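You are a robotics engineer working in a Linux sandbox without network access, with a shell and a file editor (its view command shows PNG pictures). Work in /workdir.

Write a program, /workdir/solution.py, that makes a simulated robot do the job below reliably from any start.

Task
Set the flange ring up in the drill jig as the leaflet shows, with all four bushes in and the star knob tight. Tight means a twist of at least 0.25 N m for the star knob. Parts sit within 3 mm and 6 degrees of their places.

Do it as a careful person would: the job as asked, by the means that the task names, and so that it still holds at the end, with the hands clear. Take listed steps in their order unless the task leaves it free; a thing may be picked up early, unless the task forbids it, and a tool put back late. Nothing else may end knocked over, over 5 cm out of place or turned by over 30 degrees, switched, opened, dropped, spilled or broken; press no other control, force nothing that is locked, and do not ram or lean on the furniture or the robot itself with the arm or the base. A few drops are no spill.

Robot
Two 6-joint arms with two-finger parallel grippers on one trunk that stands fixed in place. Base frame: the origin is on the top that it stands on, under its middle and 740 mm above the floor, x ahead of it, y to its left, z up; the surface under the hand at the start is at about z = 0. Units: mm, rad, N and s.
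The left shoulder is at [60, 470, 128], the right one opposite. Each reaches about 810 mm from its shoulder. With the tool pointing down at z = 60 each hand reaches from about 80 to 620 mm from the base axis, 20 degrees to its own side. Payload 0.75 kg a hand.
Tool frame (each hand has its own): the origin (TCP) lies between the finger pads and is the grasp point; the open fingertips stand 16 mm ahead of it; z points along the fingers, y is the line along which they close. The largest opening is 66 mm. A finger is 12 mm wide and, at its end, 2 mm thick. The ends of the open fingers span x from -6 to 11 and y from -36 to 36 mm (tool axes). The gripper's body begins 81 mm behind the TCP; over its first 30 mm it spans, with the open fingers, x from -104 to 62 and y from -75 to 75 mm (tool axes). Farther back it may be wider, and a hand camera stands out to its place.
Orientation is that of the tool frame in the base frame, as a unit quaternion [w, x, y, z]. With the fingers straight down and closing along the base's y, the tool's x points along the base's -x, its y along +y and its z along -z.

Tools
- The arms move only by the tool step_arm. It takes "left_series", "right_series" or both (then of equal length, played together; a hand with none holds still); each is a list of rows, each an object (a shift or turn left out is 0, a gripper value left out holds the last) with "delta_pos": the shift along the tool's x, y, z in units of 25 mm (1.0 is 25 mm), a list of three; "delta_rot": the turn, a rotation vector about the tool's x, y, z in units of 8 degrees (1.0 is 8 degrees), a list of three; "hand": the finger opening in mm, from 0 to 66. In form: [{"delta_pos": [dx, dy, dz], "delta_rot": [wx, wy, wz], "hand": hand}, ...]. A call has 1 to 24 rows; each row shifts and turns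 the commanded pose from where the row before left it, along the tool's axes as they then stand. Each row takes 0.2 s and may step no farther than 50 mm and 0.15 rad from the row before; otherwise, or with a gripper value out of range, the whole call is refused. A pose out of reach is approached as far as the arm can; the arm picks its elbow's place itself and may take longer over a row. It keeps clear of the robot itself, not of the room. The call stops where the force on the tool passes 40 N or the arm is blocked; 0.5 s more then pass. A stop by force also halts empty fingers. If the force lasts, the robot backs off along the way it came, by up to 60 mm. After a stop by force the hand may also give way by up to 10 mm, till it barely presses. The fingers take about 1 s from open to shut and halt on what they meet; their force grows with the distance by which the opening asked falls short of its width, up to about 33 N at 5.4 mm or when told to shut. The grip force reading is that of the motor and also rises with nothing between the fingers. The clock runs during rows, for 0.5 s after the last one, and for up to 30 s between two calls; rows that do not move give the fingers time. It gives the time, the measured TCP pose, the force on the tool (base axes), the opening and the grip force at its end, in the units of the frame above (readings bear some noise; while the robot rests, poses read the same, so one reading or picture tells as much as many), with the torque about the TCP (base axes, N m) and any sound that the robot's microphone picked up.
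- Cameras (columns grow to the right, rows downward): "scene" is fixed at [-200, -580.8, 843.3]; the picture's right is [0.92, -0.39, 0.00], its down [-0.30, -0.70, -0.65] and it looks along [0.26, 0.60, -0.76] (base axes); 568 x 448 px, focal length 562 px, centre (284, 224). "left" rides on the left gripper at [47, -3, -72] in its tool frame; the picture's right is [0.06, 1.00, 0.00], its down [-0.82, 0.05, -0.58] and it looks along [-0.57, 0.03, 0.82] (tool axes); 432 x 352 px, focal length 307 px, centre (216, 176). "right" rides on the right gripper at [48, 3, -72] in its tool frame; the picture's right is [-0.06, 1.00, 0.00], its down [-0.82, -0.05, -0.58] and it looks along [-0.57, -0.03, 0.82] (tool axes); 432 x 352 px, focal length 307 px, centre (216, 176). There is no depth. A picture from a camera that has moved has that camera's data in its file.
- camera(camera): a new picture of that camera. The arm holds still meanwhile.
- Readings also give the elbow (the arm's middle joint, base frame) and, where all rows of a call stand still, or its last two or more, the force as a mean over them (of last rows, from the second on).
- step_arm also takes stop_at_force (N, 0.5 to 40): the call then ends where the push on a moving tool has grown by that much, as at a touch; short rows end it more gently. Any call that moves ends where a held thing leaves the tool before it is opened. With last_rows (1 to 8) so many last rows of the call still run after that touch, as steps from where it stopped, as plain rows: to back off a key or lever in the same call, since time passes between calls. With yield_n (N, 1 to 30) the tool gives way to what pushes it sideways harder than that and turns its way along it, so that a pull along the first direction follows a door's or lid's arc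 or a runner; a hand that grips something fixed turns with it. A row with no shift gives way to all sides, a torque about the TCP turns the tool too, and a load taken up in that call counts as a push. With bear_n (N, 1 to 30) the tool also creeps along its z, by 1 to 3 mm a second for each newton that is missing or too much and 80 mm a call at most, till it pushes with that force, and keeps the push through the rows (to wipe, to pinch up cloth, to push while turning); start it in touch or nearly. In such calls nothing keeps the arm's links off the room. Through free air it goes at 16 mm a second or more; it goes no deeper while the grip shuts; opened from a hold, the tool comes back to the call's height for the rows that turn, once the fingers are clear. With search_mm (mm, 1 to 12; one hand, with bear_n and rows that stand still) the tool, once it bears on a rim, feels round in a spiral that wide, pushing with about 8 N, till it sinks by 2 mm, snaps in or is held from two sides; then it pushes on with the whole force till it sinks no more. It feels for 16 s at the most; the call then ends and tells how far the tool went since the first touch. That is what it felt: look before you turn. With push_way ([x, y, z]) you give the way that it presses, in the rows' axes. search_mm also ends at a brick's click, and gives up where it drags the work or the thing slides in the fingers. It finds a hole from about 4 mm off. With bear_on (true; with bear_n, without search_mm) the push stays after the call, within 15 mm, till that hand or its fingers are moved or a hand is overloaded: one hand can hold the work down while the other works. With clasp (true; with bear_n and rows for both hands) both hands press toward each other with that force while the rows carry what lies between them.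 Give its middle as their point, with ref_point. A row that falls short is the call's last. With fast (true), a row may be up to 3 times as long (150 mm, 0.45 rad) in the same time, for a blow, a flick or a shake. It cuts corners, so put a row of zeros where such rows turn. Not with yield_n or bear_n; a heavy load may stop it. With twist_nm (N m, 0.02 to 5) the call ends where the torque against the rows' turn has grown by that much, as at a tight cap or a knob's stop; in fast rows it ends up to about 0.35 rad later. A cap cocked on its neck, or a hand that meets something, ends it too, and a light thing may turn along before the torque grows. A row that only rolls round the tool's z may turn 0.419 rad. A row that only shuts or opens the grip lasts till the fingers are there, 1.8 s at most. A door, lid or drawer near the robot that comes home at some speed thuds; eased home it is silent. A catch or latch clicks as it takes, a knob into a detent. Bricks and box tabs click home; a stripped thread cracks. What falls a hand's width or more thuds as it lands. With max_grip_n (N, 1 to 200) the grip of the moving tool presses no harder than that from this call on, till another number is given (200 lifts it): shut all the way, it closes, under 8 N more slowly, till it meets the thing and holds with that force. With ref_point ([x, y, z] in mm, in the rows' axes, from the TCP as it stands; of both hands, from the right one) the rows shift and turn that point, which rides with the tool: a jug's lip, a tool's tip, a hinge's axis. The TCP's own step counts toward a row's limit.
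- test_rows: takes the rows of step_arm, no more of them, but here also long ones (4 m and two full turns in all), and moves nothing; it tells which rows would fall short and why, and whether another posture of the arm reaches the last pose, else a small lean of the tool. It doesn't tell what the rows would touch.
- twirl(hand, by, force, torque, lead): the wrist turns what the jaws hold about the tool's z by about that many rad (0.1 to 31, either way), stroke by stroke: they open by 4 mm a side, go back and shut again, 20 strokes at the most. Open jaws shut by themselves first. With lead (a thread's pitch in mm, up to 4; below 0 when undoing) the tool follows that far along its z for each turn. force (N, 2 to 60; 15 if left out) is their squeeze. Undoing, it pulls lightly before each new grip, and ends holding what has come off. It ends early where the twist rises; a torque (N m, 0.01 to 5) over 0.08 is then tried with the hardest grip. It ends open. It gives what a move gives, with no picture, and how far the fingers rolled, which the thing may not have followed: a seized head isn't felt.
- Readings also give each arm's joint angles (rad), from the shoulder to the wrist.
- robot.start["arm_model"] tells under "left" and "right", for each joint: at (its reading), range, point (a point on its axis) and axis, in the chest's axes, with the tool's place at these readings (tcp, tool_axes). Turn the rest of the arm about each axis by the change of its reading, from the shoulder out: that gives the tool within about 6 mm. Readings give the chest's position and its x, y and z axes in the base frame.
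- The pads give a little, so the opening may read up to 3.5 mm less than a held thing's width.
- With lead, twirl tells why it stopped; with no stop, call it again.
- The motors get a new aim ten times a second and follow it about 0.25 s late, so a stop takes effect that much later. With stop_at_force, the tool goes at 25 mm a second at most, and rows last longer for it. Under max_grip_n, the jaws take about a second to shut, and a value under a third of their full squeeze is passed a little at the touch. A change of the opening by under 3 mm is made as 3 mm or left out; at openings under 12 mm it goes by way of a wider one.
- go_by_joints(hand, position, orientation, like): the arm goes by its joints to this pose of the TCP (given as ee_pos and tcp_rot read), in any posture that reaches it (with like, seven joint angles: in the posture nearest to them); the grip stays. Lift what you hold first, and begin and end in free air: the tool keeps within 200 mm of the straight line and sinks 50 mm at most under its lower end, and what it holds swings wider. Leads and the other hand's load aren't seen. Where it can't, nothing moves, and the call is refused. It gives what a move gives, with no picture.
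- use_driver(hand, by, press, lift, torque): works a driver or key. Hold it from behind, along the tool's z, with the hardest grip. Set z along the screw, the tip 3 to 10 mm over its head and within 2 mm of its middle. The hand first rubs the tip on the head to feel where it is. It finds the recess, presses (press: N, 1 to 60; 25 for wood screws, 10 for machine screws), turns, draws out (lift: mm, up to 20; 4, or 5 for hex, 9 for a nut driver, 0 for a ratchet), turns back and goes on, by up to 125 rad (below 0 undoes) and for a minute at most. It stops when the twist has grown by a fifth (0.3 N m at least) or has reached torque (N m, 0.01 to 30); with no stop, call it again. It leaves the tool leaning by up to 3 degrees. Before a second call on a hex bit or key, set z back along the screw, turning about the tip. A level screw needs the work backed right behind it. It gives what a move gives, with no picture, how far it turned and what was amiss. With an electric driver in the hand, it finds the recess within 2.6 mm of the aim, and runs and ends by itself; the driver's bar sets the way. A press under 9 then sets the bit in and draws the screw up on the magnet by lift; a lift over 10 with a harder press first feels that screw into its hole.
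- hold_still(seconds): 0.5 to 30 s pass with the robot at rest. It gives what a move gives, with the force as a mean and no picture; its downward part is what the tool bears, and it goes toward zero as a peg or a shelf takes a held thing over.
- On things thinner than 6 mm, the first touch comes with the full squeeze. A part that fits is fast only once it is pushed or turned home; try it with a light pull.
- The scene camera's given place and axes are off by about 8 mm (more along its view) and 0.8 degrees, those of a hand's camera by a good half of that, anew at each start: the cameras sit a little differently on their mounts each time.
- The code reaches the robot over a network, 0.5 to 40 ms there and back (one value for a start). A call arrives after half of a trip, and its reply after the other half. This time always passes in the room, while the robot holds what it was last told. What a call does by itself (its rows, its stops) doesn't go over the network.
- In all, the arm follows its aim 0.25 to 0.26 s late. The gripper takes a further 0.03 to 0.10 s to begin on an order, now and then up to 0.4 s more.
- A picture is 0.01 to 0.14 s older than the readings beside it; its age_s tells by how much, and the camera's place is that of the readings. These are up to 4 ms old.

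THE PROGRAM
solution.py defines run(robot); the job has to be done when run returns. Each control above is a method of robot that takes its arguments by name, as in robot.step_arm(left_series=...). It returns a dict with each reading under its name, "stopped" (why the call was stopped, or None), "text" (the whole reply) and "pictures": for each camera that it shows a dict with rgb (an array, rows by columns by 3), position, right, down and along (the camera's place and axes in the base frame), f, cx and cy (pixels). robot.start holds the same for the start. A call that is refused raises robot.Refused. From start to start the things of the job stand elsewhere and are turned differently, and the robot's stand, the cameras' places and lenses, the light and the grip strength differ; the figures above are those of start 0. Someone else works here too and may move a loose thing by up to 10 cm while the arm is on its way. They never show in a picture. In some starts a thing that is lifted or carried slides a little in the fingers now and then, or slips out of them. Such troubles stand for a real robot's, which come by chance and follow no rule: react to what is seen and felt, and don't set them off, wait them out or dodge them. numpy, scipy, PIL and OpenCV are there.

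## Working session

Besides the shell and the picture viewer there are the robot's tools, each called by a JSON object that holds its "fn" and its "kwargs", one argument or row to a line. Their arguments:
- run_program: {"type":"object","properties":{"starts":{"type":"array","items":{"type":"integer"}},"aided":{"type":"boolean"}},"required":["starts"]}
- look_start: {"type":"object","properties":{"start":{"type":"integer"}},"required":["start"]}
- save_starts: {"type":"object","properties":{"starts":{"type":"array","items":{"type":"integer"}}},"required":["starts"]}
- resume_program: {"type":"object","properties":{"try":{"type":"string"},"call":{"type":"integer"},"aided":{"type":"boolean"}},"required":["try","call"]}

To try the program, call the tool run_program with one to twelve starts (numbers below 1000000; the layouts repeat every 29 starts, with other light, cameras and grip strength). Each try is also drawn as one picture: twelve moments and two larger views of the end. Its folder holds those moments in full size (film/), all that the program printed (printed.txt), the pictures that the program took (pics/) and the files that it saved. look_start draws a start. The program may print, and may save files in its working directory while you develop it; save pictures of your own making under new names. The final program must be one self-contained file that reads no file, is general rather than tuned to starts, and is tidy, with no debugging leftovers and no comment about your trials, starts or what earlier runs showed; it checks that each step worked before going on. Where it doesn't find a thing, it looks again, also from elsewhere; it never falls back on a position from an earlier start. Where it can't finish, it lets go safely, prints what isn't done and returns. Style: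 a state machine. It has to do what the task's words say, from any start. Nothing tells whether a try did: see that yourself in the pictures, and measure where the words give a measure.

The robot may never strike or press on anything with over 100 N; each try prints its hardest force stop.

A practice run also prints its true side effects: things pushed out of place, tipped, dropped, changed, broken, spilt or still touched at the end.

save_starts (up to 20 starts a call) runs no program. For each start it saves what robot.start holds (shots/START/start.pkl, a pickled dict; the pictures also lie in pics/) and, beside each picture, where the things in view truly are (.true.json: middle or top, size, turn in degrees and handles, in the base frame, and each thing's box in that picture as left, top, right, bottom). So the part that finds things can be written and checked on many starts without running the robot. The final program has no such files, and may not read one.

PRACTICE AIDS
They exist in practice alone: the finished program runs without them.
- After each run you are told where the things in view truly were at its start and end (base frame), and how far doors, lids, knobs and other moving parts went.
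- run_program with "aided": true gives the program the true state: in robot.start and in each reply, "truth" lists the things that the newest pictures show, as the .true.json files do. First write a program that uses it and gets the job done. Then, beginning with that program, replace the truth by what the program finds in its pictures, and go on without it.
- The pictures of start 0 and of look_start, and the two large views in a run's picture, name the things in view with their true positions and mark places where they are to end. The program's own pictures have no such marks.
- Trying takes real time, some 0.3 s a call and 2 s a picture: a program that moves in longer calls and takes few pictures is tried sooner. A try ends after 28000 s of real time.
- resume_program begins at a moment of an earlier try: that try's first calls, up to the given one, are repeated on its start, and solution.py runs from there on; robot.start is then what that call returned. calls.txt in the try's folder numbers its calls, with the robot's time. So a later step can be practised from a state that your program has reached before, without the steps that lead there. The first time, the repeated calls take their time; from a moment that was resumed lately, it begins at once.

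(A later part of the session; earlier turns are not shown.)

View /workdir/tmp/a.png

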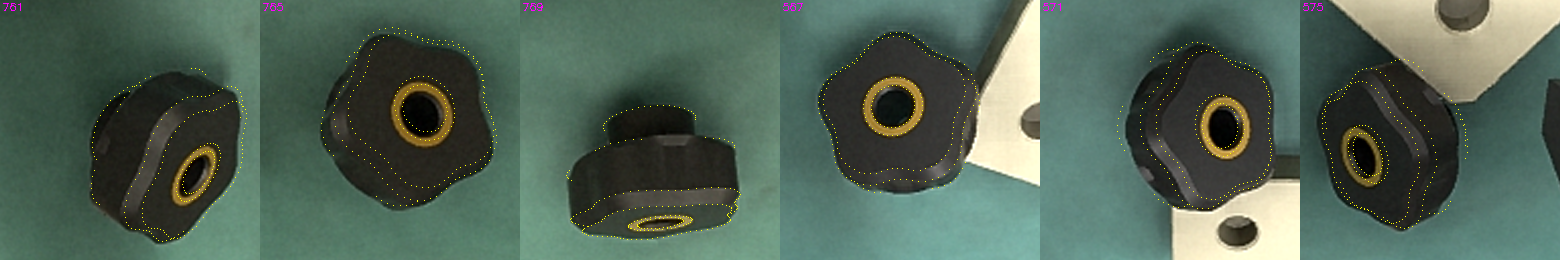

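```bash
cd /workdir && wc -l src/*.py && cat src/5_job.py
```

```text
  381 src/1_geometry.py
  315 src/2_vision.py
  323 src/3_belief.py
  299 src/4_arm.py
  596 src/5_job.py
 1914 total
# ---------------------------------------------------------------- the job

@dataclass
class Grasp:
    """How a part is held."""
    width: float              # between the shut fingers
    pinch: float              # height in the part at which the fingers press
    depth: float              # how far the fingertips go past that
    weight: float = 0.0
    offset: float = 0.0       # of the fingertips from the part's axis
    let_go: float = 0.0       # height over the seat at which the fingers run out of room
    spins: tuple = (0,)       # turns of the hand about its own axis, in degrees
    aside: float = 0.0        # shift of the fingers along their width
    play: float = 4.0         # by how much the shut fingers may fall short of the width

    @property
    def opening(self):
        return self.width + 12

    @property
    def loosened(self):
        return self.width + (6 if self.offset else 8)

    def pose(self, turn, lean, spin=0.0):
        """The grip frame in the part's frame; a hand that leans reaches less deep."""
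        return (level_pose(z=self.pinch, yaw=turn) @ make_pose((0, self.offset, 0), rot_y(lean))
                @ POINTING_DOWN @ level_pose(z=self.depth - 2.9 * abs(np.sin(2 * lean)), yaw=spin)
                @ level_pose(self.aside))


@dataclass
class Step:
    """One part and where it goes."""
    part: Body
    grasp: Grasp
    carrier: Body             # None for the bench
    seat: np.ndarray          # in the carrier's frame
    entry: float = 0.0        # height over the seat at which the part meets its guide
    done: bool = False

    @property
    def goal(self):
        return self.carrier.pose @ self.seat if self.carrier else self.seat

    @property
    def let_go(self):
        return self.grasp.let_go if self.carrier else 0.0

    @property
    def keyed(self):
        return self.carrier is not None and self.part.shape.period > np.pi

    @property
    def seated(self):
        miss = inverse(self.goal) @ self.part.pose
        return (np.hypot(*miss[:2, 3]) < 3 and miss[2, 3] < 1.5 and tilt_of(miss) * self.part.shape.radius < 2.5
                and (not self.keyed or abs(yaw_of(miss)) < 5 * DEG))


LOOKOUTS = [(170, 170, 200, -95), (330, 250, 220, -175), (-30, 250, 220, 0), (250, 330, 230, -120),
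            (60, 120, 220, 40), (300, 150, 220, 160), (170, 60, 220, -90), (260, 300, 230, 80)]
JIG_VIEWS = [(40, 70, 150, -125), (-30, 80, 140, -50)]
PARKING = (270, 400, 200, -20)
TURNS = np.arange(0, 360, 10) * DEG
LEANS = np.arange(-170, 181, 10) * DEG
THREAD_PITCH, THREAD_LENGTH = 1.5, 8.0
KNOB_TORQUE = 0.48            # as read in N m, with the wrist's own friction
PEDESTAL_SWEEP = 128          # how far from a shoulder a part has to be to rise freely
MOST_TRIES, MOST_STROKES = 16, 30


class Job:
    """The state machine: each state is a method that returns the next one."""

    def __init__(self, robot):
        self.robot = robot
        self.jig, plate = Body("jig base", jig_shape()), Body("bush plate", plate_shape())
        boss, ring = Body("centring boss", boss_shape()), Body("flange ring", flange_shape())
        collar, knob = Body("thrust collar", collar_shape()), Body("star knob", knob_shape())
        buttons = [Body(f"rest button {number}", button_shape()) for number in (1, 2, 3)]
        bushes = [Body(f"drill bush {number}", bush_shape()) for number in (1, 2, 3, 4)]
        self.stands = {Body("bush stand", stand_shape(4)): bushes, Body("button stand", stand_shape(3)): buttons}
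        self.loose = [self.jig, plate, ring, knob, collar, *self.stands, boss]
        self.steps = [
            *(Step(button, Grasp(16, 6, 3.5), self.jig, level_pose(x, y, JIG_TOP), 10)
              for button, (x, y) in zip(buttons, BUTTON_HOLES)),
            Step(boss, Grasp(24, 39, 8, weight=2), self.jig, level_pose(z=JIG_TOP), 78),
            Step(ring, Grasp(22, 11, 4, weight=6, offset=40, let_go=8, spins=(0, 180)), self.jig, level_pose(z=28), 14),
            Step(plate, Grasp(35, 20, 5, weight=3), self.jig, level_pose(z=44), 22),
            *(Step(bush, Grasp(18, 7, 4), plate, level_pose(x, y, PLATE_TOP), 11)
              for bush, (x, y) in zip(bushes, BUSH_HOLES)),
            Step(collar, Grasp(36, 6.5, 3.5), self.jig, level_pose(z=72), 22),
            Step(knob, Grasp(46.5, 19, 6), self.jig, level_pose(z=84 + THREAD_LENGTH), 2),
        ]
        rigs = [HandRig(side, robot.start) for side in ("left", "right")]
        self.belief = Belief(rigs, [*self.loose, *buttons, *bushes])
        for stand, pegs in self.stands.items():
            for peg, x in zip(pegs, stand_slots(len(pegs))):
                self.belief.place(peg, stand, level_pose(x, 0, STAND_TOP), spread(0.6, 0.1, 0.3, 0))
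        self.arms = [Arm(robot, rig, self.belief) for rig in rigs]
        self.arm = None
        self.step = self.steps[0]
        self.tries = Counter()
        self.hold = None              # the planned grip frame, in the part's frame
        self.turn = 0.0               # of the part about its axis, from the seat's own heading
        self.lost, self.last_seen = None, {}
        self.strokes, self.tight = 0, False

    def run(self):
        endings = {self.give_up: self.put_down, self.put_down: self.withdraw, self.withdraw: self.report}
        state = self.survey
        while state:
            try:
                state = state()
            except (Stopped, self.robot.Refused):
                state = endings.get(state) or self.retry(self.recover)

    # ------------------------------------------------------------ helpers

    @property
    def part(self):
        return self.step.part

    @property
    def holding(self):
        return self.part.parent is self.arm.rig and 3 < self.arm.gap < self.step.grasp.width + 3

    def retry(self, state):
        self.tries[self.part] += 1
        return state if self.tries[self.part] <= MOST_TRIES else self.give_up

    def lose(self, body):
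        """Forget where a body is and go to seek it."""
        if body.known:
            self.last_seen[body] = body.pose[:3, 3]
        self.lost = body
        body.parent = body.local = None
        return self.retry(self.search)

    def mirrored(self, x, y, z, yaw_deg):
        """A pose given for the left hand, for the hand in use."""
        sign = np.sign(self.arm.rig.shoulder[1])
        return hand_pose(x, sign * y, z, sign * yaw_deg * DEG)

    def use(self, arm):
        if self.arm not in (None, arm):
            self.arm.travel(self.mirrored(*PARKING), TRAVEL_HEIGHT + 10)
        self.arm = arm

    def look(self):
        """Take a picture and correct the arm's errors by what it shows of the jig, which may have been moved."""
        view = self.arm.look()
        if self.jig.known:
            if not self.belief.track(view, self.jig, spread(3, 0, 0, 2)):
                match = self.belief.match(view, self.jig)
                if match.share > 0.2 and match.support < 0.4 and not self.belief.detect(view, self.jig):
                    self.belief.track(view, self.jig, spread(35, 0, 0, 8))
            for step in self.steps:
                if step.done:
                    self.belief.track(view, step.part)
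        return view

    def arm_near(self, point):
        return self.arms[int(point[1] < 0)]

    def views_of(self, point, height, count):
        """Pictures of a place from so many sides, taken by an arm that reaches it well."""
        x, y, z = point
        if abs(y) > 80:
            self.use(self.arm_near(point))
        spots = [(level, yaw) for level in (height, height + 35) for yaw in TURNS]
        poses = [hand_pose(x, y, level, yaw) @ level_pose(0.45 * (level - z)) for level, yaw in spots]
        levels, yaws = np.transpose(spots)
        costs = [self.arm.awkwardness(pose, OPEN, self.obstacles()) for pose in poses] + (levels - height) / 8
        limit = min(costs.min() + 20, UNFIT / 2)
        while count and costs.min() < limit:
            best = costs.argmin()
            costs[best] = UNFIT
            if self.arm.can_reach([poses[best]], OPEN):
                costs[abs(wrap(yaws - yaws[best])) < 65 * DEG] = UNFIT
                count -= 1
                self.arm.travel(poses[best], TRAVEL_HEIGHT, OPEN)
                yield self.look()

    def search_views(self):
        """Pictures round the lost body's last place, from the lookouts, and of places where it may have shown in part."""
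        body, hints = self.lost, {}
        if body in self.last_seen:
            yield from self.views_of(self.last_seen[body] * (1, 1, 0), 170, 4)
        for arm, lookout in itertools.product(sorted(self.arms, key=lambda arm: arm is not self.arm), LOOKOUTS):
            self.use(arm)
            arm.travel(self.mirrored(*lookout), TRAVEL_HEIGHT, OPEN)
            view = self.look()
            yield view
            for pose in candidates(view, body.shape, 1) if body in self.loose else ():
                if self.belief.room_for(body, pose) > 0:
                    hints[tuple(pose[:2, 3] // 70)] = pose[:3, 3]
        for place in hints.values():
            yield from self.views_of(place, 200, 3)

    def confirm(self, body, pose):
        """Look at a supposed place of a body from close by and from several sides; tell whether it is there."""
        body.local = None
        views = list(self.views_of(pose[:3, 3], pose[2, 3] + 60 + body.shape.radius, 3))
        return bool(views) and self.belief.settle(views, body, pose)

    def look_at_held(self):
        """Follow the part as it shifts in the fingers. The smaller it is, the less its outline tells of a slight tilt."""
        part = self.part
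        slack = slack_for(part, 2.5, 2.5, part.shape.radius / 9, 5)
        self.belief.loosen(part, slack / 12)
        self.belief.track(self.look(), part, slack, slack_for(part, 2.5, 2.5, 15, 5))

    def suppose_seated(self, turn):
        step = self.step
        deviations = slack_for(self.part, 0.5, 0.4, 0.4, 0.5 if step.keyed else 15) * (1 if step.carrier else 3)
        self.belief.place(self.part, step.carrier, step.seat @ level_pose(yaw=turn), deviations)

    def obstacles(self, but=None):
        return [(body.shape, body.pose) for body in self.belief.others(but)]

    def grip_for(self, height):
        """The hand's pose with the held part at this height over its seat."""
        return raised(self.step.goal, height) @ level_pose(yaw=self.turn) @ inverse(self.part.local)

    def seat_costs(self, step, arm, holds):
        """Awkwardness of each hold at the seat. A finger inside the ring may brush the stud."""
        goal, obstacles = raised(step.goal, step.let_go), self.obstacles(but=self.part)
        return np.array([arm.awkwardness(goal @ level_pose(*hold[:2, 3] * step.let_go / 27) @ hold,
                                         step.grasp.loosened, obstacles) for hold in holds])

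    def ways_to_hold(self):
        """Arms and holds that suit both the part's place and its seat, the handiest first."""
        step, grasp, pose, obstacles = self.step, self.step.grasp, self.part.pose, self.obstacles()
        turns = TURNS + np.arctan2(pose[2, 1], pose[2, 0])
        leans = [lean for lean in LEANS if all(abs(abs(lean) - tilt_of(end)) < 1 for end in (pose, step.goal))]
        ways = []
        for arm, lean, spin in itertools.product(self.arms, leans, grasp.spins):
            holds = [grasp.pose(turn, lean, spin * DEG) for turn in turns]
            costs = np.array([arm.awkwardness(pose @ hold, grasp.opening, obstacles) for hold in holds])
            if costs.min() < UNFIT:
                at_seat = self.seat_costs(step, arm, holds)
                costs = costs + (at_seat if step.keyed else at_seat.min()) + (arm is not self.arm)
                ways += [way for way in zip(costs, [arm] * len(holds), holds) if way[0] < UNFIT]
        return [way[1:] for way in sorted(ways, key=lambda way: way[0])]

    def choose_turn(self):
        """Settle how the part is to be turned on its seat; tell whether there is a way."""
        step = self.step
        turns = np.zeros(1) if step.keyed else TURNS - yaw_of(self.hold)
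        holds = [level_pose(yaw=turn) @ self.hold for turn in turns]
        costs = self.seat_costs(step, self.arm, holds)
        for index in np.argsort(costs)[:6]:
            if costs[index] < UNFIT and self.arm.can_reach([step.goal @ holds[index]], step.grasp.loosened):
                self.turn = turns[index]
                return True
        return False

    def free_places(self):
        """Places on the bench, within reach of the arm that would carry the part, where there is room for it."""
        part = self.part
        arm = self.arm if self.holding else self.arm_near(part.pose[:3, 3])
        places = np.mgrid[20:301:40, -320:321:40, 5:6].reshape(3, -1).T
        places = places[np.linalg.norm((places - arm.rig.shoulder)[:, :2], axis=1) < LONGEST_REACH - 35]
        rooms = np.min([distance_to(self.belief.others(part), places), -beyond_strip(places),
                        [room_clearance(place[None]) for place in places]], axis=0)
        return places[rooms >= min(1.5 * part.shape.radius + 15, rooms.max()), :2]

    def steps_to_free_spot(self, grasp, tilt):
        """Steps that lay the part, so tilted, where an arm can take it well and go on to its seat."""
        part, obstacles, places = self.part, self.obstacles(but=self.part), self.free_places()
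        final = next(step for step in self.steps if step.part is part)
        holds = [final.grasp.pose(turn, max(tilt - 50 * DEG, 0)) for turn in TURNS]
        at_seat = [min(self.seat_costs(final, arm, holds).min(), UNFIT / 2) for arm in self.arms]

        def cost(spot):
            unmoved = np.linalg.norm((spot - part.pose)[:2, 3]) < 10
            return UNFIT * unmoved + min(arm.awkwardness(spot @ holds[0], OPEN, obstacles) + more
                                         for arm, more in zip(self.arms, at_seat))

        spots = [min((level_pose(x, y, part.shape.depth(tilt), yaw) @ make_pose(rotation=rot_y(-tilt)) for x, y in places), key=cost)
                 for yaw in TURNS[::3]]
        return [Step(part, grasp, None, spot) for spot in sorted(spots, key=cost)[:6]]

    def ways_on(self):
        """The open step; then detours that turn the part; at last ones that only get it out of a corner."""
        step, shape, tilt = self.step, self.part.shape, tilt_of(self.part.pose)
        yield step
        yield from self.steps_to_free_spot(step.grasp, np.pi / 2 if tilt > 1 else 0)
        length = shape.height + shape.depth(0)
        size = min(np.hypot(length, 2 * shape.radius), OPEN - 12)
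        for aside in (0, 4.5, -4.5):
            anyhow = Grasp(size, shape.height - length / 2, 6, step.grasp.weight,
                           spins=range(0, 180, 30), aside=aside, play=size - 5)
            yield from self.steps_to_free_spot(anyhow, tilt)[::2]

    def way_in(self):
        """The hand's poses on its way to the part: aside for a free view, just clear of the part, and round it."""
        grasp, grip = self.step.grasp, self.part.pose @ self.hold
        clear = self.part.shape.height - grasp.pinch + grasp.depth + 8
        return [raised(grip @ level_pose(aside, 0, -back), (8 + aside) * np.hypot(*grip[:2, 2]))
                for back, aside in ((clear + 40, 20), (clear, 0))] + [grip]

    def way_out(self):
        """The hand's poses that lift the part; one that would catch on a pedestal is first drawn away from it."""
        start, part = self.arm.grip, self.part
        offsets = transform(part.pose, part.shape.edges[:, :3]) - self.arm_near(part.pose[:3, 3]).rig.shoulder
        nearest = min(offsets[:, :2], key=np.linalg.norm)
        shift = nearest * (PEDESTAL_SWEEP / np.linalg.norm(nearest) - 1)
        if shift @ nearest < 0:
            return straight(start, raised(start, 40), 10)
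        aside = level_pose(*shift, 5) @ start
        return straight(start, aside, 6) + straight(aside, raised(aside, 35), 10)

    def knob_stroke(self):
        """The hand's pose on the knob from which it can turn farthest, and by how much."""
        arm, obstacles = self.arm, self.obstacles(but=self.part)
        x, y, z = self.part.pose[:3, 3]
        rolls = np.arange(140, -141, -10) * DEG
        grips = [level_pose(x, y, z) @ self.step.grasp.pose(arm.outward(x, y) + roll, 0) @ level_pose(FINGERTIPS[0, 3])
                 for roll in rolls]
        runs = itertools.groupby(grips, key=lambda grip: arm.awkwardness(grip, OPEN, obstacles) < UNFIT
                                 and room_clearance(transform(grip, hand_points(OPEN))) > 12)
        longest = max((list(run) for free, run in runs if free), key=len, default=grips[10:19])
        return longest[0], (len(longest) - 1) * 10 * DEG

    # ------------------------------------------------------------ states

    def survey(self):
        """Find the things, and let each arm learn its errors from views of the jig."""
        for arm in self.arms:
            fingers = Body("fingers", fingers_shape(arm.gap))
            fingers.parent, fingers.local = arm.rig, np.eye(4)
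            self.belief.track(View(self.robot.start["pictures"][arm.side], arm.rig, arm.gap), fingers)
        inner, outer = sorted(self.arms, key=lambda arm: abs(arm.grip[1, 3]))
        self.use(outer)
        for arm in (inner, outer):
            self.use(arm)
            calibrated = False
            for lookout in LOOKOUTS[:3]:
                arm.travel(self.mirrored(*lookout), TRAVEL_HEIGHT)
                view = self.look()
                for body in self.loose:
                    if body is not self.jig or not body.known:
                        self.belief.detect(view, body)
                if self.jig.known and not calibrated:
                    calibrated = True
                    for offset in JIG_VIEWS:
                        arm.travel(level_pose(*self.jig.pose[:2, 3]) @ self.mirrored(*offset), TRAVEL_HEIGHT)
                        self.look()
        return self.choose

    def choose(self):
        """Take up the first step of the leaflet that is still open."""
        self.step = next((step for step in self.steps if not step.done), self.steps[-1])
        for body in (self.jig, self.part.parent, self.part):
            if body is not None and not body.known:
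                return self.lose(body)
        if not self.step.done:
            return self.plan
        return self.inspect if self.tight else self.tighten

    def search(self):
        """Seek the lost body, first round where it was last, then all over the bench."""
        body, leads, doubted = self.lost, [], []

        def near(pose, other):
            return np.linalg.norm((pose - other)[:2, 3]) < 15

        def promise(lead):
            return lead[0] + sum(merit - 0.25 for merit, pose in leads if near(pose, lead[1]))

        for count, view in enumerate(self.search_views()):
            if body in self.loose and self.belief.detect(view, body):
                if body is not self.part or self.confirm(body, body.pose):
                    return self.choose
            elif body is self.part:
                leads += [(match.merit, view.camera @ match.pose)
                          for match in itertools.islice(self.belief.sightings(view, body), int(100 / body.shape.radius) + 1)]
                leads = [(merit, pose) for merit, pose in leads
                         if merit > 0.27 and not any(near(pose, other) for other in doubted)]
                best = max(leads, key=promise, default=None)
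                if best and promise(best) > max(0.95 - 0.1 * count, 0.5):
                    if self.confirm(body, best[1]):
                        return self.choose
                    doubted.append(best[1])
        return self.give_up

    def plan(self):
        """Choose arm and hold. If none suits both ends, the part is first laid down elsewhere."""
        if self.step.seated:
            self.suppose_seated(yaw_of(inverse(self.step.goal) @ self.part.pose))
            self.step.done = True
            return self.choose
        for self.step in self.ways_on():
            opening = self.step.grasp.opening
            for arm, self.hold in self.ways_to_hold()[:30]:
                if arm.awkwardness(self.way_in()[0], OPEN, self.obstacles()) < UNFIT:
                    self.use(arm)
                    if arm.can_reach(self.way_in(), opening) and self.choose_turn():
                        return self.approach if self.step.carrier else self.retry(self.approach)
        return self.lose(self.part)

    def approach(self):
        """Bring the open fingers over the part, looking at it twice on the way."""
        arm, part = self.arm, self.part
        base = part.parent if part.parent in self.stands else part
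        slack = slack_for(base, 12, 0, 0, 8) if tilt_of(base.pose) < 0.1 else slack_for(base, 2, 2, 2, 2)
        arm.travel(self.way_in()[0], TRAVEL_HEIGHT, OPEN)
        self.belief.loosen(base, slack / 5)
        for last in (False, True):
            view = self.look()
            if not self.belief.track(view, base, slack):
                return self.lose(base)
            if base is not part and not self.belief.track(view, part):
                return self.lose(part if self.tries[part] else base)
            if not last:
                arm.slide_to(self.way_in()[1], opening=self.step.grasp.opening)
        return self.pick

    def pick(self):
        arm, part, grasp = self.arm, self.part, self.step.grasp
        grip = part.pose @ self.hold
        if arm.push > 1.5 * FIRM_PUSH:
            return self.retry(self.recover)
        if abs((inverse(grip) @ arm.grip)[1, 3]) > 4:
            return self.retry(self.plan)
        gripped = arm.lower(grip, 8) < 3.5
        if gripped:
            arm.trim(grip, 1.0)
            arm.set_fingers(0)
            gripped = -grasp.play < arm.gap - grasp.width < 2.5
        if not gripped:
            arm.shunned.append(grip)
            arm.set_fingers(grasp.opening)
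            return self.lose(part) if self.tries[part] > 1 else self.retry(self.choose)
        self.belief.place(part, arm.rig, inverse(arm.grip) @ part.pose, slack_for(part, 1, 0.7, part.shape.radius / 25, 2))
        arm.load = grasp.weight * (FINGERTIPS @ part.local)[:, 3]
        arm.follow(self.way_out())
        return self.carry

    def carry(self):
        arm, step = self.arm, self.step
        self.look_at_held()
        if not self.holding:
            return self.retry(self.recover)
        self.choose_turn()
        over_stud = STUD_TOP - step.goal[2, 3]
        height = step.entry + 20 if step.seat[:2, 3].any() else over_stud + 18
        upright = POINTING_DOWN @ self.part.local
        hanging = self.part.shape.depth(tilt_of(upright)) - upright[2, 3]
        arm.travel(self.grip_for(height), max(self.grip_for(over_stud)[2, 3], STUD_TOP + hanging) + 25, step=30)
        return self.align

    def align(self):
        """Steer the part, as it is seen in the fingers, to just over its guide."""
        for above in (12, 4):
            self.look_at_held()
            self.arm.slide_to(self.grip_for(self.step.entry + above), 8)
        self.look_at_held()
        self.arm.trim(self.grip_for(self.step.entry + 4), 0.6)
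        return self.insert if self.holding else self.retry(self.recover)

    def insert(self):
        """Lower the part into its guide and on to its seat; back out if it doesn't go."""
        arm, step = self.arm, self.step
        fingers_low = transform(self.grip_for(0), hand_points(step.grasp.width))[:, 2].min()
        end = max(step.let_go - 1, (step.goal[2, 3] if step.carrier else -3) - fingers_low)
        for number, height in enumerate([*np.arange(step.entry - 7, end + 2, -max(step.entry / 3, 8)), end]):
            grip = make_pose(self.grip_for(height)[:3, 3], arm.grip[:3, :3])
            if arm.lower(grip, 8 if number else 3) > 3 and step.carrier and arm.coax(grip) > 5:
                arm.shunned.append(grip)
                arm.slide_to(raised(arm.grip, step.entry + 12 - height), 8)
                return self.retry(self.carry if self.tries[self.part] % 2 else self.align)
        return self.release

    def release(self):
        arm = self.arm
        self.last_seen[self.part] = arm.grip[:3, 3]
        arm.unload()
        arm.set_fingers(self.step.grasp.loosened)
        arm.slide_to(raised(arm.grip, 45), 12)
        return self.verify

    def verify(self):
        """See that the part sits on its seat, from other sides too if one picture leaves a doubt."""
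        part, matches = self.part, []
        self.suppose_seated(self.turn)
        views = itertools.chain([self.look()], self.views_of(self.step.goal[:3, 3], TRAVEL_HEIGHT, 2))
        for view, enough in zip(views, (0.55, 0.48, 0.43)):
            match = self.belief.match(view, part)
            matches.append(match)
            if match.convincing and sum(each.share * (each.quality - enough) for each in matches) > 0:
                self.belief.absorb(part, match)
                self.step.done = True
                return self.choose
        part.local = None
        return self.lose(part)

    def tighten(self):
        """Turn the knob by one stroke: briskly while it runs free, by feel once it bears."""
        self.use(self.arm_near(self.jig.pose[:3, 3]))
        arm, knob = self.arm, self.part
        self.strokes += 1
        if self.strokes > MOST_STROKES:
            return self.give_up
        grip, sweep = self.knob_stroke()
        if np.linalg.norm((arm.grip - grip)[:3, 3]) > 9 or not arm.aim_is_sure:
            arm.travel(raised(grip, 25), TRAVEL_HEIGHT, OPEN)
            self.look()
            grip, sweep = self.knob_stroke()
        arm.travel(grip, 0)
        self.look()
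        arm.trim(self.knob_stroke()[0], 1.0)
        arm.set_fingers(self.step.grasp.width - 9)
        if abs(arm.gap - self.step.grasp.width) > 4:
            arm.set_fingers(OPEN)
            self.step.done = False
            return self.lose(knob)
        arm.play([arm.pressing_aim((0, 0, -3))])
        first, turned = arm.rig.joints[5], 0.0
        while turned < sweep - 0.1 and not self.tight:
            arm.roll(0.1)
            self.tight = arm.twist >= KNOB_TORQUE
            if arm.twist < 0.17:
                with suppress(Stopped):
                    arm.roll(sweep - turned - 0.1, twist_nm=0.15)
            turned = max(arm.rig.joints[5] - first, turned + 0.05)
        arm.unload()
        arm.set_fingers(self.step.grasp.opening)
        knob.local = knob.local @ level_pose(z=-THREAD_PITCH * turned / (2 * np.pi), yaw=-turned)
        self.belief.loosen(knob, spread(0.1, 0.3, 0.1, 6))
        return self.choose

    def inspect(self):
        """See from two sides that the knob is down on the collar and no bush has left its hole."""
        self.belief.loosen(self.part, spread(0, 1, 0, 0))
        votes = Counter()
        for view in self.views_of(self.step.goal[:3, 3], TRAVEL_HEIGHT + 30, 3):
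            for step in self.steps:
                match = self.belief.match(view, step.part)
                votes[step.part] += 2 if match.convincing else -int(match.share > 0.7)
        for step in self.steps:
            if votes[step.part] < -1:
                self.step, step.done = step, False
                return self.lose(step.part)
        self.tight = self.part.local[2, 3] < self.step.seat[2, 3] - THREAD_LENGTH + 3
        return self.withdraw if self.tight else self.retry(self.tighten)

    def recover(self):
        """Go on after a move that was stopped, or after the part has left the fingers."""
        arm = self.arm
        if self.holding:
            arm.shunned.append(arm.grip)
            return self.carry
        if self.part.parent is not arm.rig:
            arm.shunned.append(arm.grip)
            return self.choose
        self.last_seen[self.part] = arm.grip[:3, 3]
        self.part.parent = self.part.local = None
        arm.unload()
        arm.set_fingers(self.step.grasp.loosened)
        arm.travel(raised(arm.grip, max(TRAVEL_HEIGHT - arm.grip[2, 3], 0)), TRAVEL_HEIGHT)
        return self.verify

    def give_up(self):
        """Bring what is still held over a free spot."""
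        if not self.holding:
            return self.withdraw
        self.step = self.steps_to_free_spot(self.step.grasp, tilt_of(self.step.seat))[0]
        self.choose_turn()
        self.arm.travel(self.grip_for(10), TRAVEL_HEIGHT + 20, step=30)
        return self.put_down

    def put_down(self):
        """Lower the held part till it rests on something, and let go."""
        arm = self.arm
        for _ in range(25):
            if arm.lower(raised(arm.grip, -6), 4) > 3:
                break
        arm.unload()
        arm.set_fingers(self.step.grasp.opening)
        return self.withdraw

    def withdraw(self):
        self.use(None)
        return self.report

    def report(self):
        missing = [step.part.name + " in its place" for step in self.steps if not step.done]
        missing += [] if self.tight else ["star knob tight"]
        print("Not done: " + ", ".join(missing) if missing else "The flange ring is set up and the star knob is tight.")


def run(robot):
    Job(robot).run()
```

```bash
cd /workdir && cat src/4_arm.py
```

```text
# ---------------------------------------------------------------- moving

OPEN = 66.0
UNFIT = 100.0                 # the awkwardness of a hand pose that won't do
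FIRM_PUSH = 7.0
TRAVEL_HEIGHT = STUD_TOP + 40
WRIST_HEIGHT = HAND_LENGTH + FINGERTIPS[2, 3]
# The trunk, which leans back, its foot, and the arms' pedestals: from x, to x, y to either side, radius, top.
ROBOT_BODY = [(-400, 0, 0, 30, 1000), (0, 0, 0, 45, 90),
              (60, 60, 470, 62, 170), (60, 60, 470, 117, 60), (-100, 60, 470, 55, 90)]


class Stopped(Exception):
    """A move ended before its last row."""


def hand_pose(x, y, z, yaw):
    return level_pose(x, y, z, yaw) @ POINTING_DOWN


@cache
def hand_points(gap):
    """Points on the fingers, rail, camera, bracket and wrist, in the grip frame."""
    def sheet(x_range, y_range, height, spacing):
        xs, ys = (np.linspace(low, high, int((high - low) / spacing) + 2) for low, high in (x_range, y_range))
        return [(x, side * y, -height) for x in xs for y in ys for side in (-1, 1)]

    points = []
    for height in (0, 5, 11, 18, 26, 34, 43, 54, 68):
        x_range = (-4.8 - 0.43 * height, 4.8 + 0.21 * height if height < 50 else 35)
        points += sheet(x_range, (gap / 2 + 0.06 * height, gap / 2 + min(2.7 + 0.5 * height, 30)), height, 9)
    points += sheet((-32, 24), (0, 78), 86, 12) + sheet((34, 60), (0, 12), 84, 12)
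    points += sheet((-112, -62), (8, 24), 108, 17) + sheet((-128, -110), (8, 24), 135, 25)
    for height in (120, 150, 185, 220, 250):
        points += sheet((-38, 35), (12, 35), height, 40)
    return np.array(points)


def room_clearance(points):
    """How far points stay from the robot's own trunk and pedestals."""
    x, y, z = points.T
    return min(np.maximum(np.hypot(x - np.clip(x, back, front), abs(y) - aside) - radius, z - top).min()
               for back, front, aside, radius, top in ROBOT_BODY)


def tool_slopes(joints):
    """How the tool's pose changes with each joint."""
    moved = np.array([tool_pose(np.zeros(3), joints + nudge) for nudge in np.eye(6) * 1e-5])
    return (moved - tool_pose(np.zeros(3), joints)) / 1e-5


def eased(count):
    """Shares of a way that is gone in so many rows, starting and ending gently."""
    return (1 - np.cos(np.arange(1, count + 1) * np.pi / count)) / 2


def straight(start, end, step):
    """Poses along a straight way, at most `step` apart."""
    twist = to_twist(inverse(start) @ end)
    count = np.ceil(np.pi / 2 * max(np.linalg.norm(twist[:3]) / step, np.linalg.norm(twist[3:]) / 0.13, 1))
    return [start @ from_twist(share * twist) for share in eased(int(count))]


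def as_row(twist):
    return {"delta_pos": (twist[:3] / 25).tolist(), "delta_rot": (twist[3:] / (8 * DEG)).tolist()}


class Arm:
    """Takes the fingertips to true poses, leading each soft joint by its sag and friction."""

    LEVERS = np.array([450, 450, 400, 200, 200, 60])      # rough travel of the fingertips per radian
    STIFFNESS = np.array([43, 265, 227, 10.4, 37, 10.4]) * 1000
    HAND_MOMENT = np.array([0, 0, 115, 0])                # the hand's weight times its lever from the wrist

    def __init__(self, robot, rig, belief):
        self.robot, self.rig, self.belief, self.side = robot, rig, belief, rig.name
        self.reply = robot.start
        self.limits = np.delete(robot.start["arm_model"][self.side]["range"], 2, axis=0) + (0.03, -0.03)
        self.aim = read_tool(robot.start, self.side)      # the commanded tool pose
        self.aim_is_sure = False
        self.load = np.zeros(4)                           # a carried weight's moment in the tool frame, and itself
        self.more_sag = np.zeros(6)
        self.shunned = []                                 # hand poses at which something went wrong

    @property
    def grip(self):
        return self.rig.grip(self.rig.errors)

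    @property
    def gap(self):
        return self.reply[self.side + "_finger_gap"]

    @property
    def push(self):
        """Force with which the hand presses down."""
        return self.reply[self.side + "_wrist_force"][2] + self.load[3]

    @property
    def twist(self):
        """Torque against a clockwise turn, in N m."""
        return self.reply[self.side + "_torque"][2]

    # ------------------------------------------------------------ planning

    def outward(self, x, y):
        """Heading of the line that leads from the shoulder to a place."""
        return np.arctan2(y - self.rig.shoulder[1], x - self.rig.shoulder[0])

    def roll_for(self, grip):
        return wrap(yaw_of(grip) - self.outward(*grip[:2, 3]))

    def awkwardness(self, grip, gap, obstacles):
        """A cost for putting the hand there, among shapes with their poses."""
        wrist = transform(grip, (0, 0, -WRIST_HEIGHT))
        tilt = tilt_of(grip @ POINTING_DOWN)
        if (tilt > 1 or abs(self.roll_for(grip)) > 2.75 or np.linalg.norm(wrist - self.rig.shoulder) > LONGEST_REACH
                or np.hypot(*np.linspace(self.rig.shoulder, wrist, 20)[:, :2].T).min() < 70):
            return UNFIT
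        joints = self.rig.joints_for(grip)
        bend = joints[2] - UPPER_ARM_LEAN
        if not 0.34 < bend < 2.8 or abs(joints[3]) > 1.6 or not 0.35 < joints[4] < 2.1 or abs(joints[5]) > 2.85:
            return UNFIT
        points = transform(grip, hand_points(gap))
        doubt = -0.04 * hand_points(gap)[:, 2]
        sight = transform(grip, np.linspace((15, 0, -30), (50, 0, -95), 8))
        gaps, blind = [room_clearance(points), (points[:, 2] - doubt).min()], 0
        for shape, pose in obstacles:
            if np.linalg.norm((pose - grip)[:2, 3]) < shape.radius + 90 + 200 * tilt:
                gaps.append((shape.distance(transform(inverse(pose), points)) - doubt).min())
                blind += max(18 - shape.distance(transform(inverse(pose), sight)).min(), 0)
        if min(gaps) < 0:
            return UNFIT
        tried = sum(abs(transform(pose, hand_points(gap)) - points).max() < 40 for pose in self.shunned)
        return (12 * np.exp(-np.array(gaps) / 4).sum() + 0.4 * blind + max(beyond_strip(points).max(), 0) + 6 * tried
                + abs(joints[5]) + abs(joints[3]) + 30 * max(0.75 - bend, 0) + 14 * tilt)

    def arc(self, start, end, step):
        """Poses on a way round the front of the trunk."""
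        ends = np.array([(np.hypot(*pose[:2, 3]), np.arctan2(pose[1, 3], pose[0, 3]), pose[2, 3], self.roll_for(pose))
                         for pose in (start, end)])
        room = min(15, *(room_clearance(transform(pose, hand_points(OPEN))) for pose in (start, end))) - 2
        out, around, up, roll = ends[1] - ends[0]
        length = np.linalg.norm([out, around * ends[:, 0].mean(), up])
        poses = []
        for share in eased(int(np.ceil(np.pi / 2 * max(length / step, abs(roll) / 0.14, 1)))):
            radius, bearing, z, roll = ends[0] + share * (ends[1] - ends[0])
            place = radius * np.array([np.cos(bearing), np.sin(bearing)])
            away = min(place, place - self.rig.shoulder[:2], key=np.linalg.norm)
            for x, y in place + np.outer(np.arange(0, 120, 3), away / np.linalg.norm(away)):
                pose = hand_pose(x, y, z, roll + self.outward(x, y))
                if room_clearance(transform(pose, hand_points(OPEN))) >= room:
                    break
            poses.append(pose)
        return poses

    def route(self, goal, height, step=45):
        """Poses up to the height, across with the hand pointing down, and down to the goal."""
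        start, end = (raised(pose, max(height - pose[2, 3], 0)) for pose in (self.grip, goal))
        first, last = (hand_pose(*pose[:3, 3], yaw_of(pose)) for pose in (start, end))
        return (straight(self.grip, start, 30) + straight(start, first, 30) + self.arc(first, last, step)
                + straight(last, end, 30) + straight(end, goal, 25))

    def softness(self, joints):
        """How far each joint sags, and how far friction keeps it behind its command."""
        strain = 0.75 * np.sin(joints[1] + UPPER_ARM_LEAN) + 0.5 * np.sin(joints[1] + joints[2])
        torques = tool_slopes(joints)[:, 2] @ (self.HAND_MOMENT + self.load)
        sag = np.array([0, 0.5 + 25.5 * strain, 4.3, 0, 0, 0]) / 1000 - torques / self.STIFFNESS
        return sag + self.more_sag, np.array([4, 8.3 + 13.1 * strain, 7.5, 3.5, 4.5, 4]) / 1000

    def aim_at(self, joints):
        return tool_pose(self.rig.shoulder, np.clip(joints, *self.limits.T))

    def aims_for(self, grips):
        """The commands that lead through these poses, and which way each joint is led at the end."""
        before, aims = self.rig.joints, []
        sag, friction = self.softness(before)
        ways = np.clip((joint_angles(self.rig.shoulder, self.aim) + sag - before) / friction, -1, 1)
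        for grip in grips:
            joints = self.rig.joints_for(grip)
            ways = np.clip(ways + (joints - before) * self.LEVERS / 0.2, -1, 1)
            sag, friction = self.softness(joints)
            aims.append(self.aim_at(joints - sag + ways * friction))
            before = joints
        return aims, ways

    def can_reach(self, goals, opening):
        """Ask the robot whether it would let the hand travel to the first pose, go on to the others and rise again."""
        grips = self.route(goals[0], TRAVEL_HEIGHT)
        aims, _ = self.aims_for(grips[::-(len(grips) // 20 + 1)][::-1] + goals[1:] + [raised(goals[-1], 60)])
        rows = [as_row(to_twist(inverse(before) @ aim)) | {"hand": float(opening)}
                for before, aim in zip([self.aim, *aims], aims)]
        return "fall short" not in self.robot.test_rows(**{self.side + "_series": rows})["text"]

    # ------------------------------------------------------------ acting

    def take_reply(self, reply):
        self.reply = reply
        self.belief.move_arm(self.rig, joint_angles(self.rig.shoulder, read_tool(reply, self.side)))

    def pressing_aim(self, force=(0, 0, 0)):
        """The command under which the fingertips, where they are, press with this force."""
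        joints = self.rig.joints
        sag, friction = self.softness(joints)
        torques = tool_slopes(joints)[:, :3] @ FINGERTIPS[:, 3] @ force
        lead = torques / self.STIFFNESS + friction * np.clip(torques / 300, -1, 1)
        return self.aim_at(joints - sag + lead)

    def regain_aim(self):
        """Rows count from the commanded pose, and only an absolute move tells what that is."""
        x, y, z, w = Rotation.from_matrix(self.aim[:3, :3]).as_quat()
        self.take_reply(self.robot.go_by_joints(
            hand=self.side, position=self.aim[:3, 3].tolist(), orientation=[w, x, y, z],
            like=list(self.reply[self.side + "_joint angles"])))
        self.aim_is_sure = True

    def play(self, aims, opening=None, **options):
        """Command these tool poses one after the other."""
        rows, start = [], self.aim
        for aim in aims:
            twist = to_twist(inverse(start) @ aim)
            pieces = int(max(np.linalg.norm(twist[:3]) / 49, np.linalg.norm(twist[3:]) / 0.147)) + 1
            for left in range(pieces, 0, -1):
                twist = to_twist(inverse(start) @ aim) / left
                start = start @ from_twist(twist)
                rows.append((as_row(twist), start))
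        if opening is not None:
            rows[max(len(rows) - 6, 0)][0]["hand"] = float(opening)
        for first in range(0, len(rows), 24):
            series, poses = zip(*rows[first:first + 24])
            self.take_reply(self.robot.step_arm(**{self.side + "_series": list(series)}, **options))
            self.aim = poses[-1]
            if self.reply["stopped"] or "out of reach" in self.reply["text"]:
                self.aim, self.aim_is_sure = self.pressing_aim(), False
                raise Stopped(self.reply["stopped"] or "a pose was out of reach")

    def follow(self, grips, opening=None, free=True):
        """Go through these poses; in free air, learn from where the joints end."""
        before = self.rig.joints
        aims, ways = self.aims_for(grips)
        wanted = self.rig.joints_for(grips[-1])
        self.play(aims + aims[-1:], opening)
        if free:
            led = (abs(ways) > 0.9) & (abs(wanted - before) * self.LEVERS > 0.4)
            self.more_sag += 0.4 * led * np.clip(self.rig.joints - wanted, -0.015, 0.015)

    def slide_to(self, grip, step=15, **options):
        self.follow(straight(self.grip, grip, step), **options)

    def lower(self, goal, step):
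        """Go down to a pose, pressing on a little if need be; tell how far the hand stays above it."""
        for further in (0, 3, 6):
            self.slide_to(raised(goal, -further), step, free=False)
            short = self.grip[2, 3] - goal[2, 3]
            if short < 2 or self.push > FIRM_PUSH:
                break
        return short

    def coax(self, goal):
        """Lean to all sides in turn under a light push, to free a part that has caught; then go on down."""
        self.play([self.pressing_aim(force) for force in [*ring_points(2.5, -6), *ring_points(2, -8), (0, 0, -8)]])
        return self.lower(raised(self.grip, goal[2, 3] - self.grip[2, 3]), 4)

    def trim(self, goal, tolerance):
        """Take out a small sideways miss with the wrist, which moves more finely than the arm."""
        for _ in range(2):
            grip = self.grip
            miss = goal[:2, 3] - grip[:2, 3]
            if np.linalg.norm(miss) < tolerance:
                return
            wrist = make_pose(transform(grip, (0, 0, -WRIST_HEIGHT)))
            swing = np.cross(grip[:3, 2], np.r_[miss, -miss @ grip[:2, 2] / grip[2, 2]]) / WRIST_HEIGHT
            self.slide_to(wrist @ from_twist(np.r_[0, 0, 0, swing]) @ inverse(wrist) @ grip)

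    def travel(self, goal, height, opening=None, step=45):
        if not self.aim_is_sure:
            self.slide_to(raised(self.grip, max(height - self.grip[2, 3], 0)), free=False)
            with suppress(self.robot.Refused):
                self.regain_aim()
        self.follow(self.route(goal, height, step), opening)

    def roll(self, angle, **options):
        """Turn the last joint alone, clockwise."""
        self.play([self.aim @ level_pose(yaw=angle / 2), self.aim @ level_pose(yaw=angle)], **options)

    def unload(self):
        """Stop bearing a weight and stop pressing, so that the hand stays put when it opens."""
        self.load = np.zeros(4)
        self.play([self.pressing_aim()])

    def set_fingers(self, opening, **options):
        self.play([self.aim] * 3, opening, **options)

    def look(self):
        picture = self.robot.camera(camera=self.side)["pictures"][self.side]
        view = View(picture, self.rig, self.gap)
        view.mask_fingers(inverse(self.rig.mount(self.rig.errors)))
        return view
```

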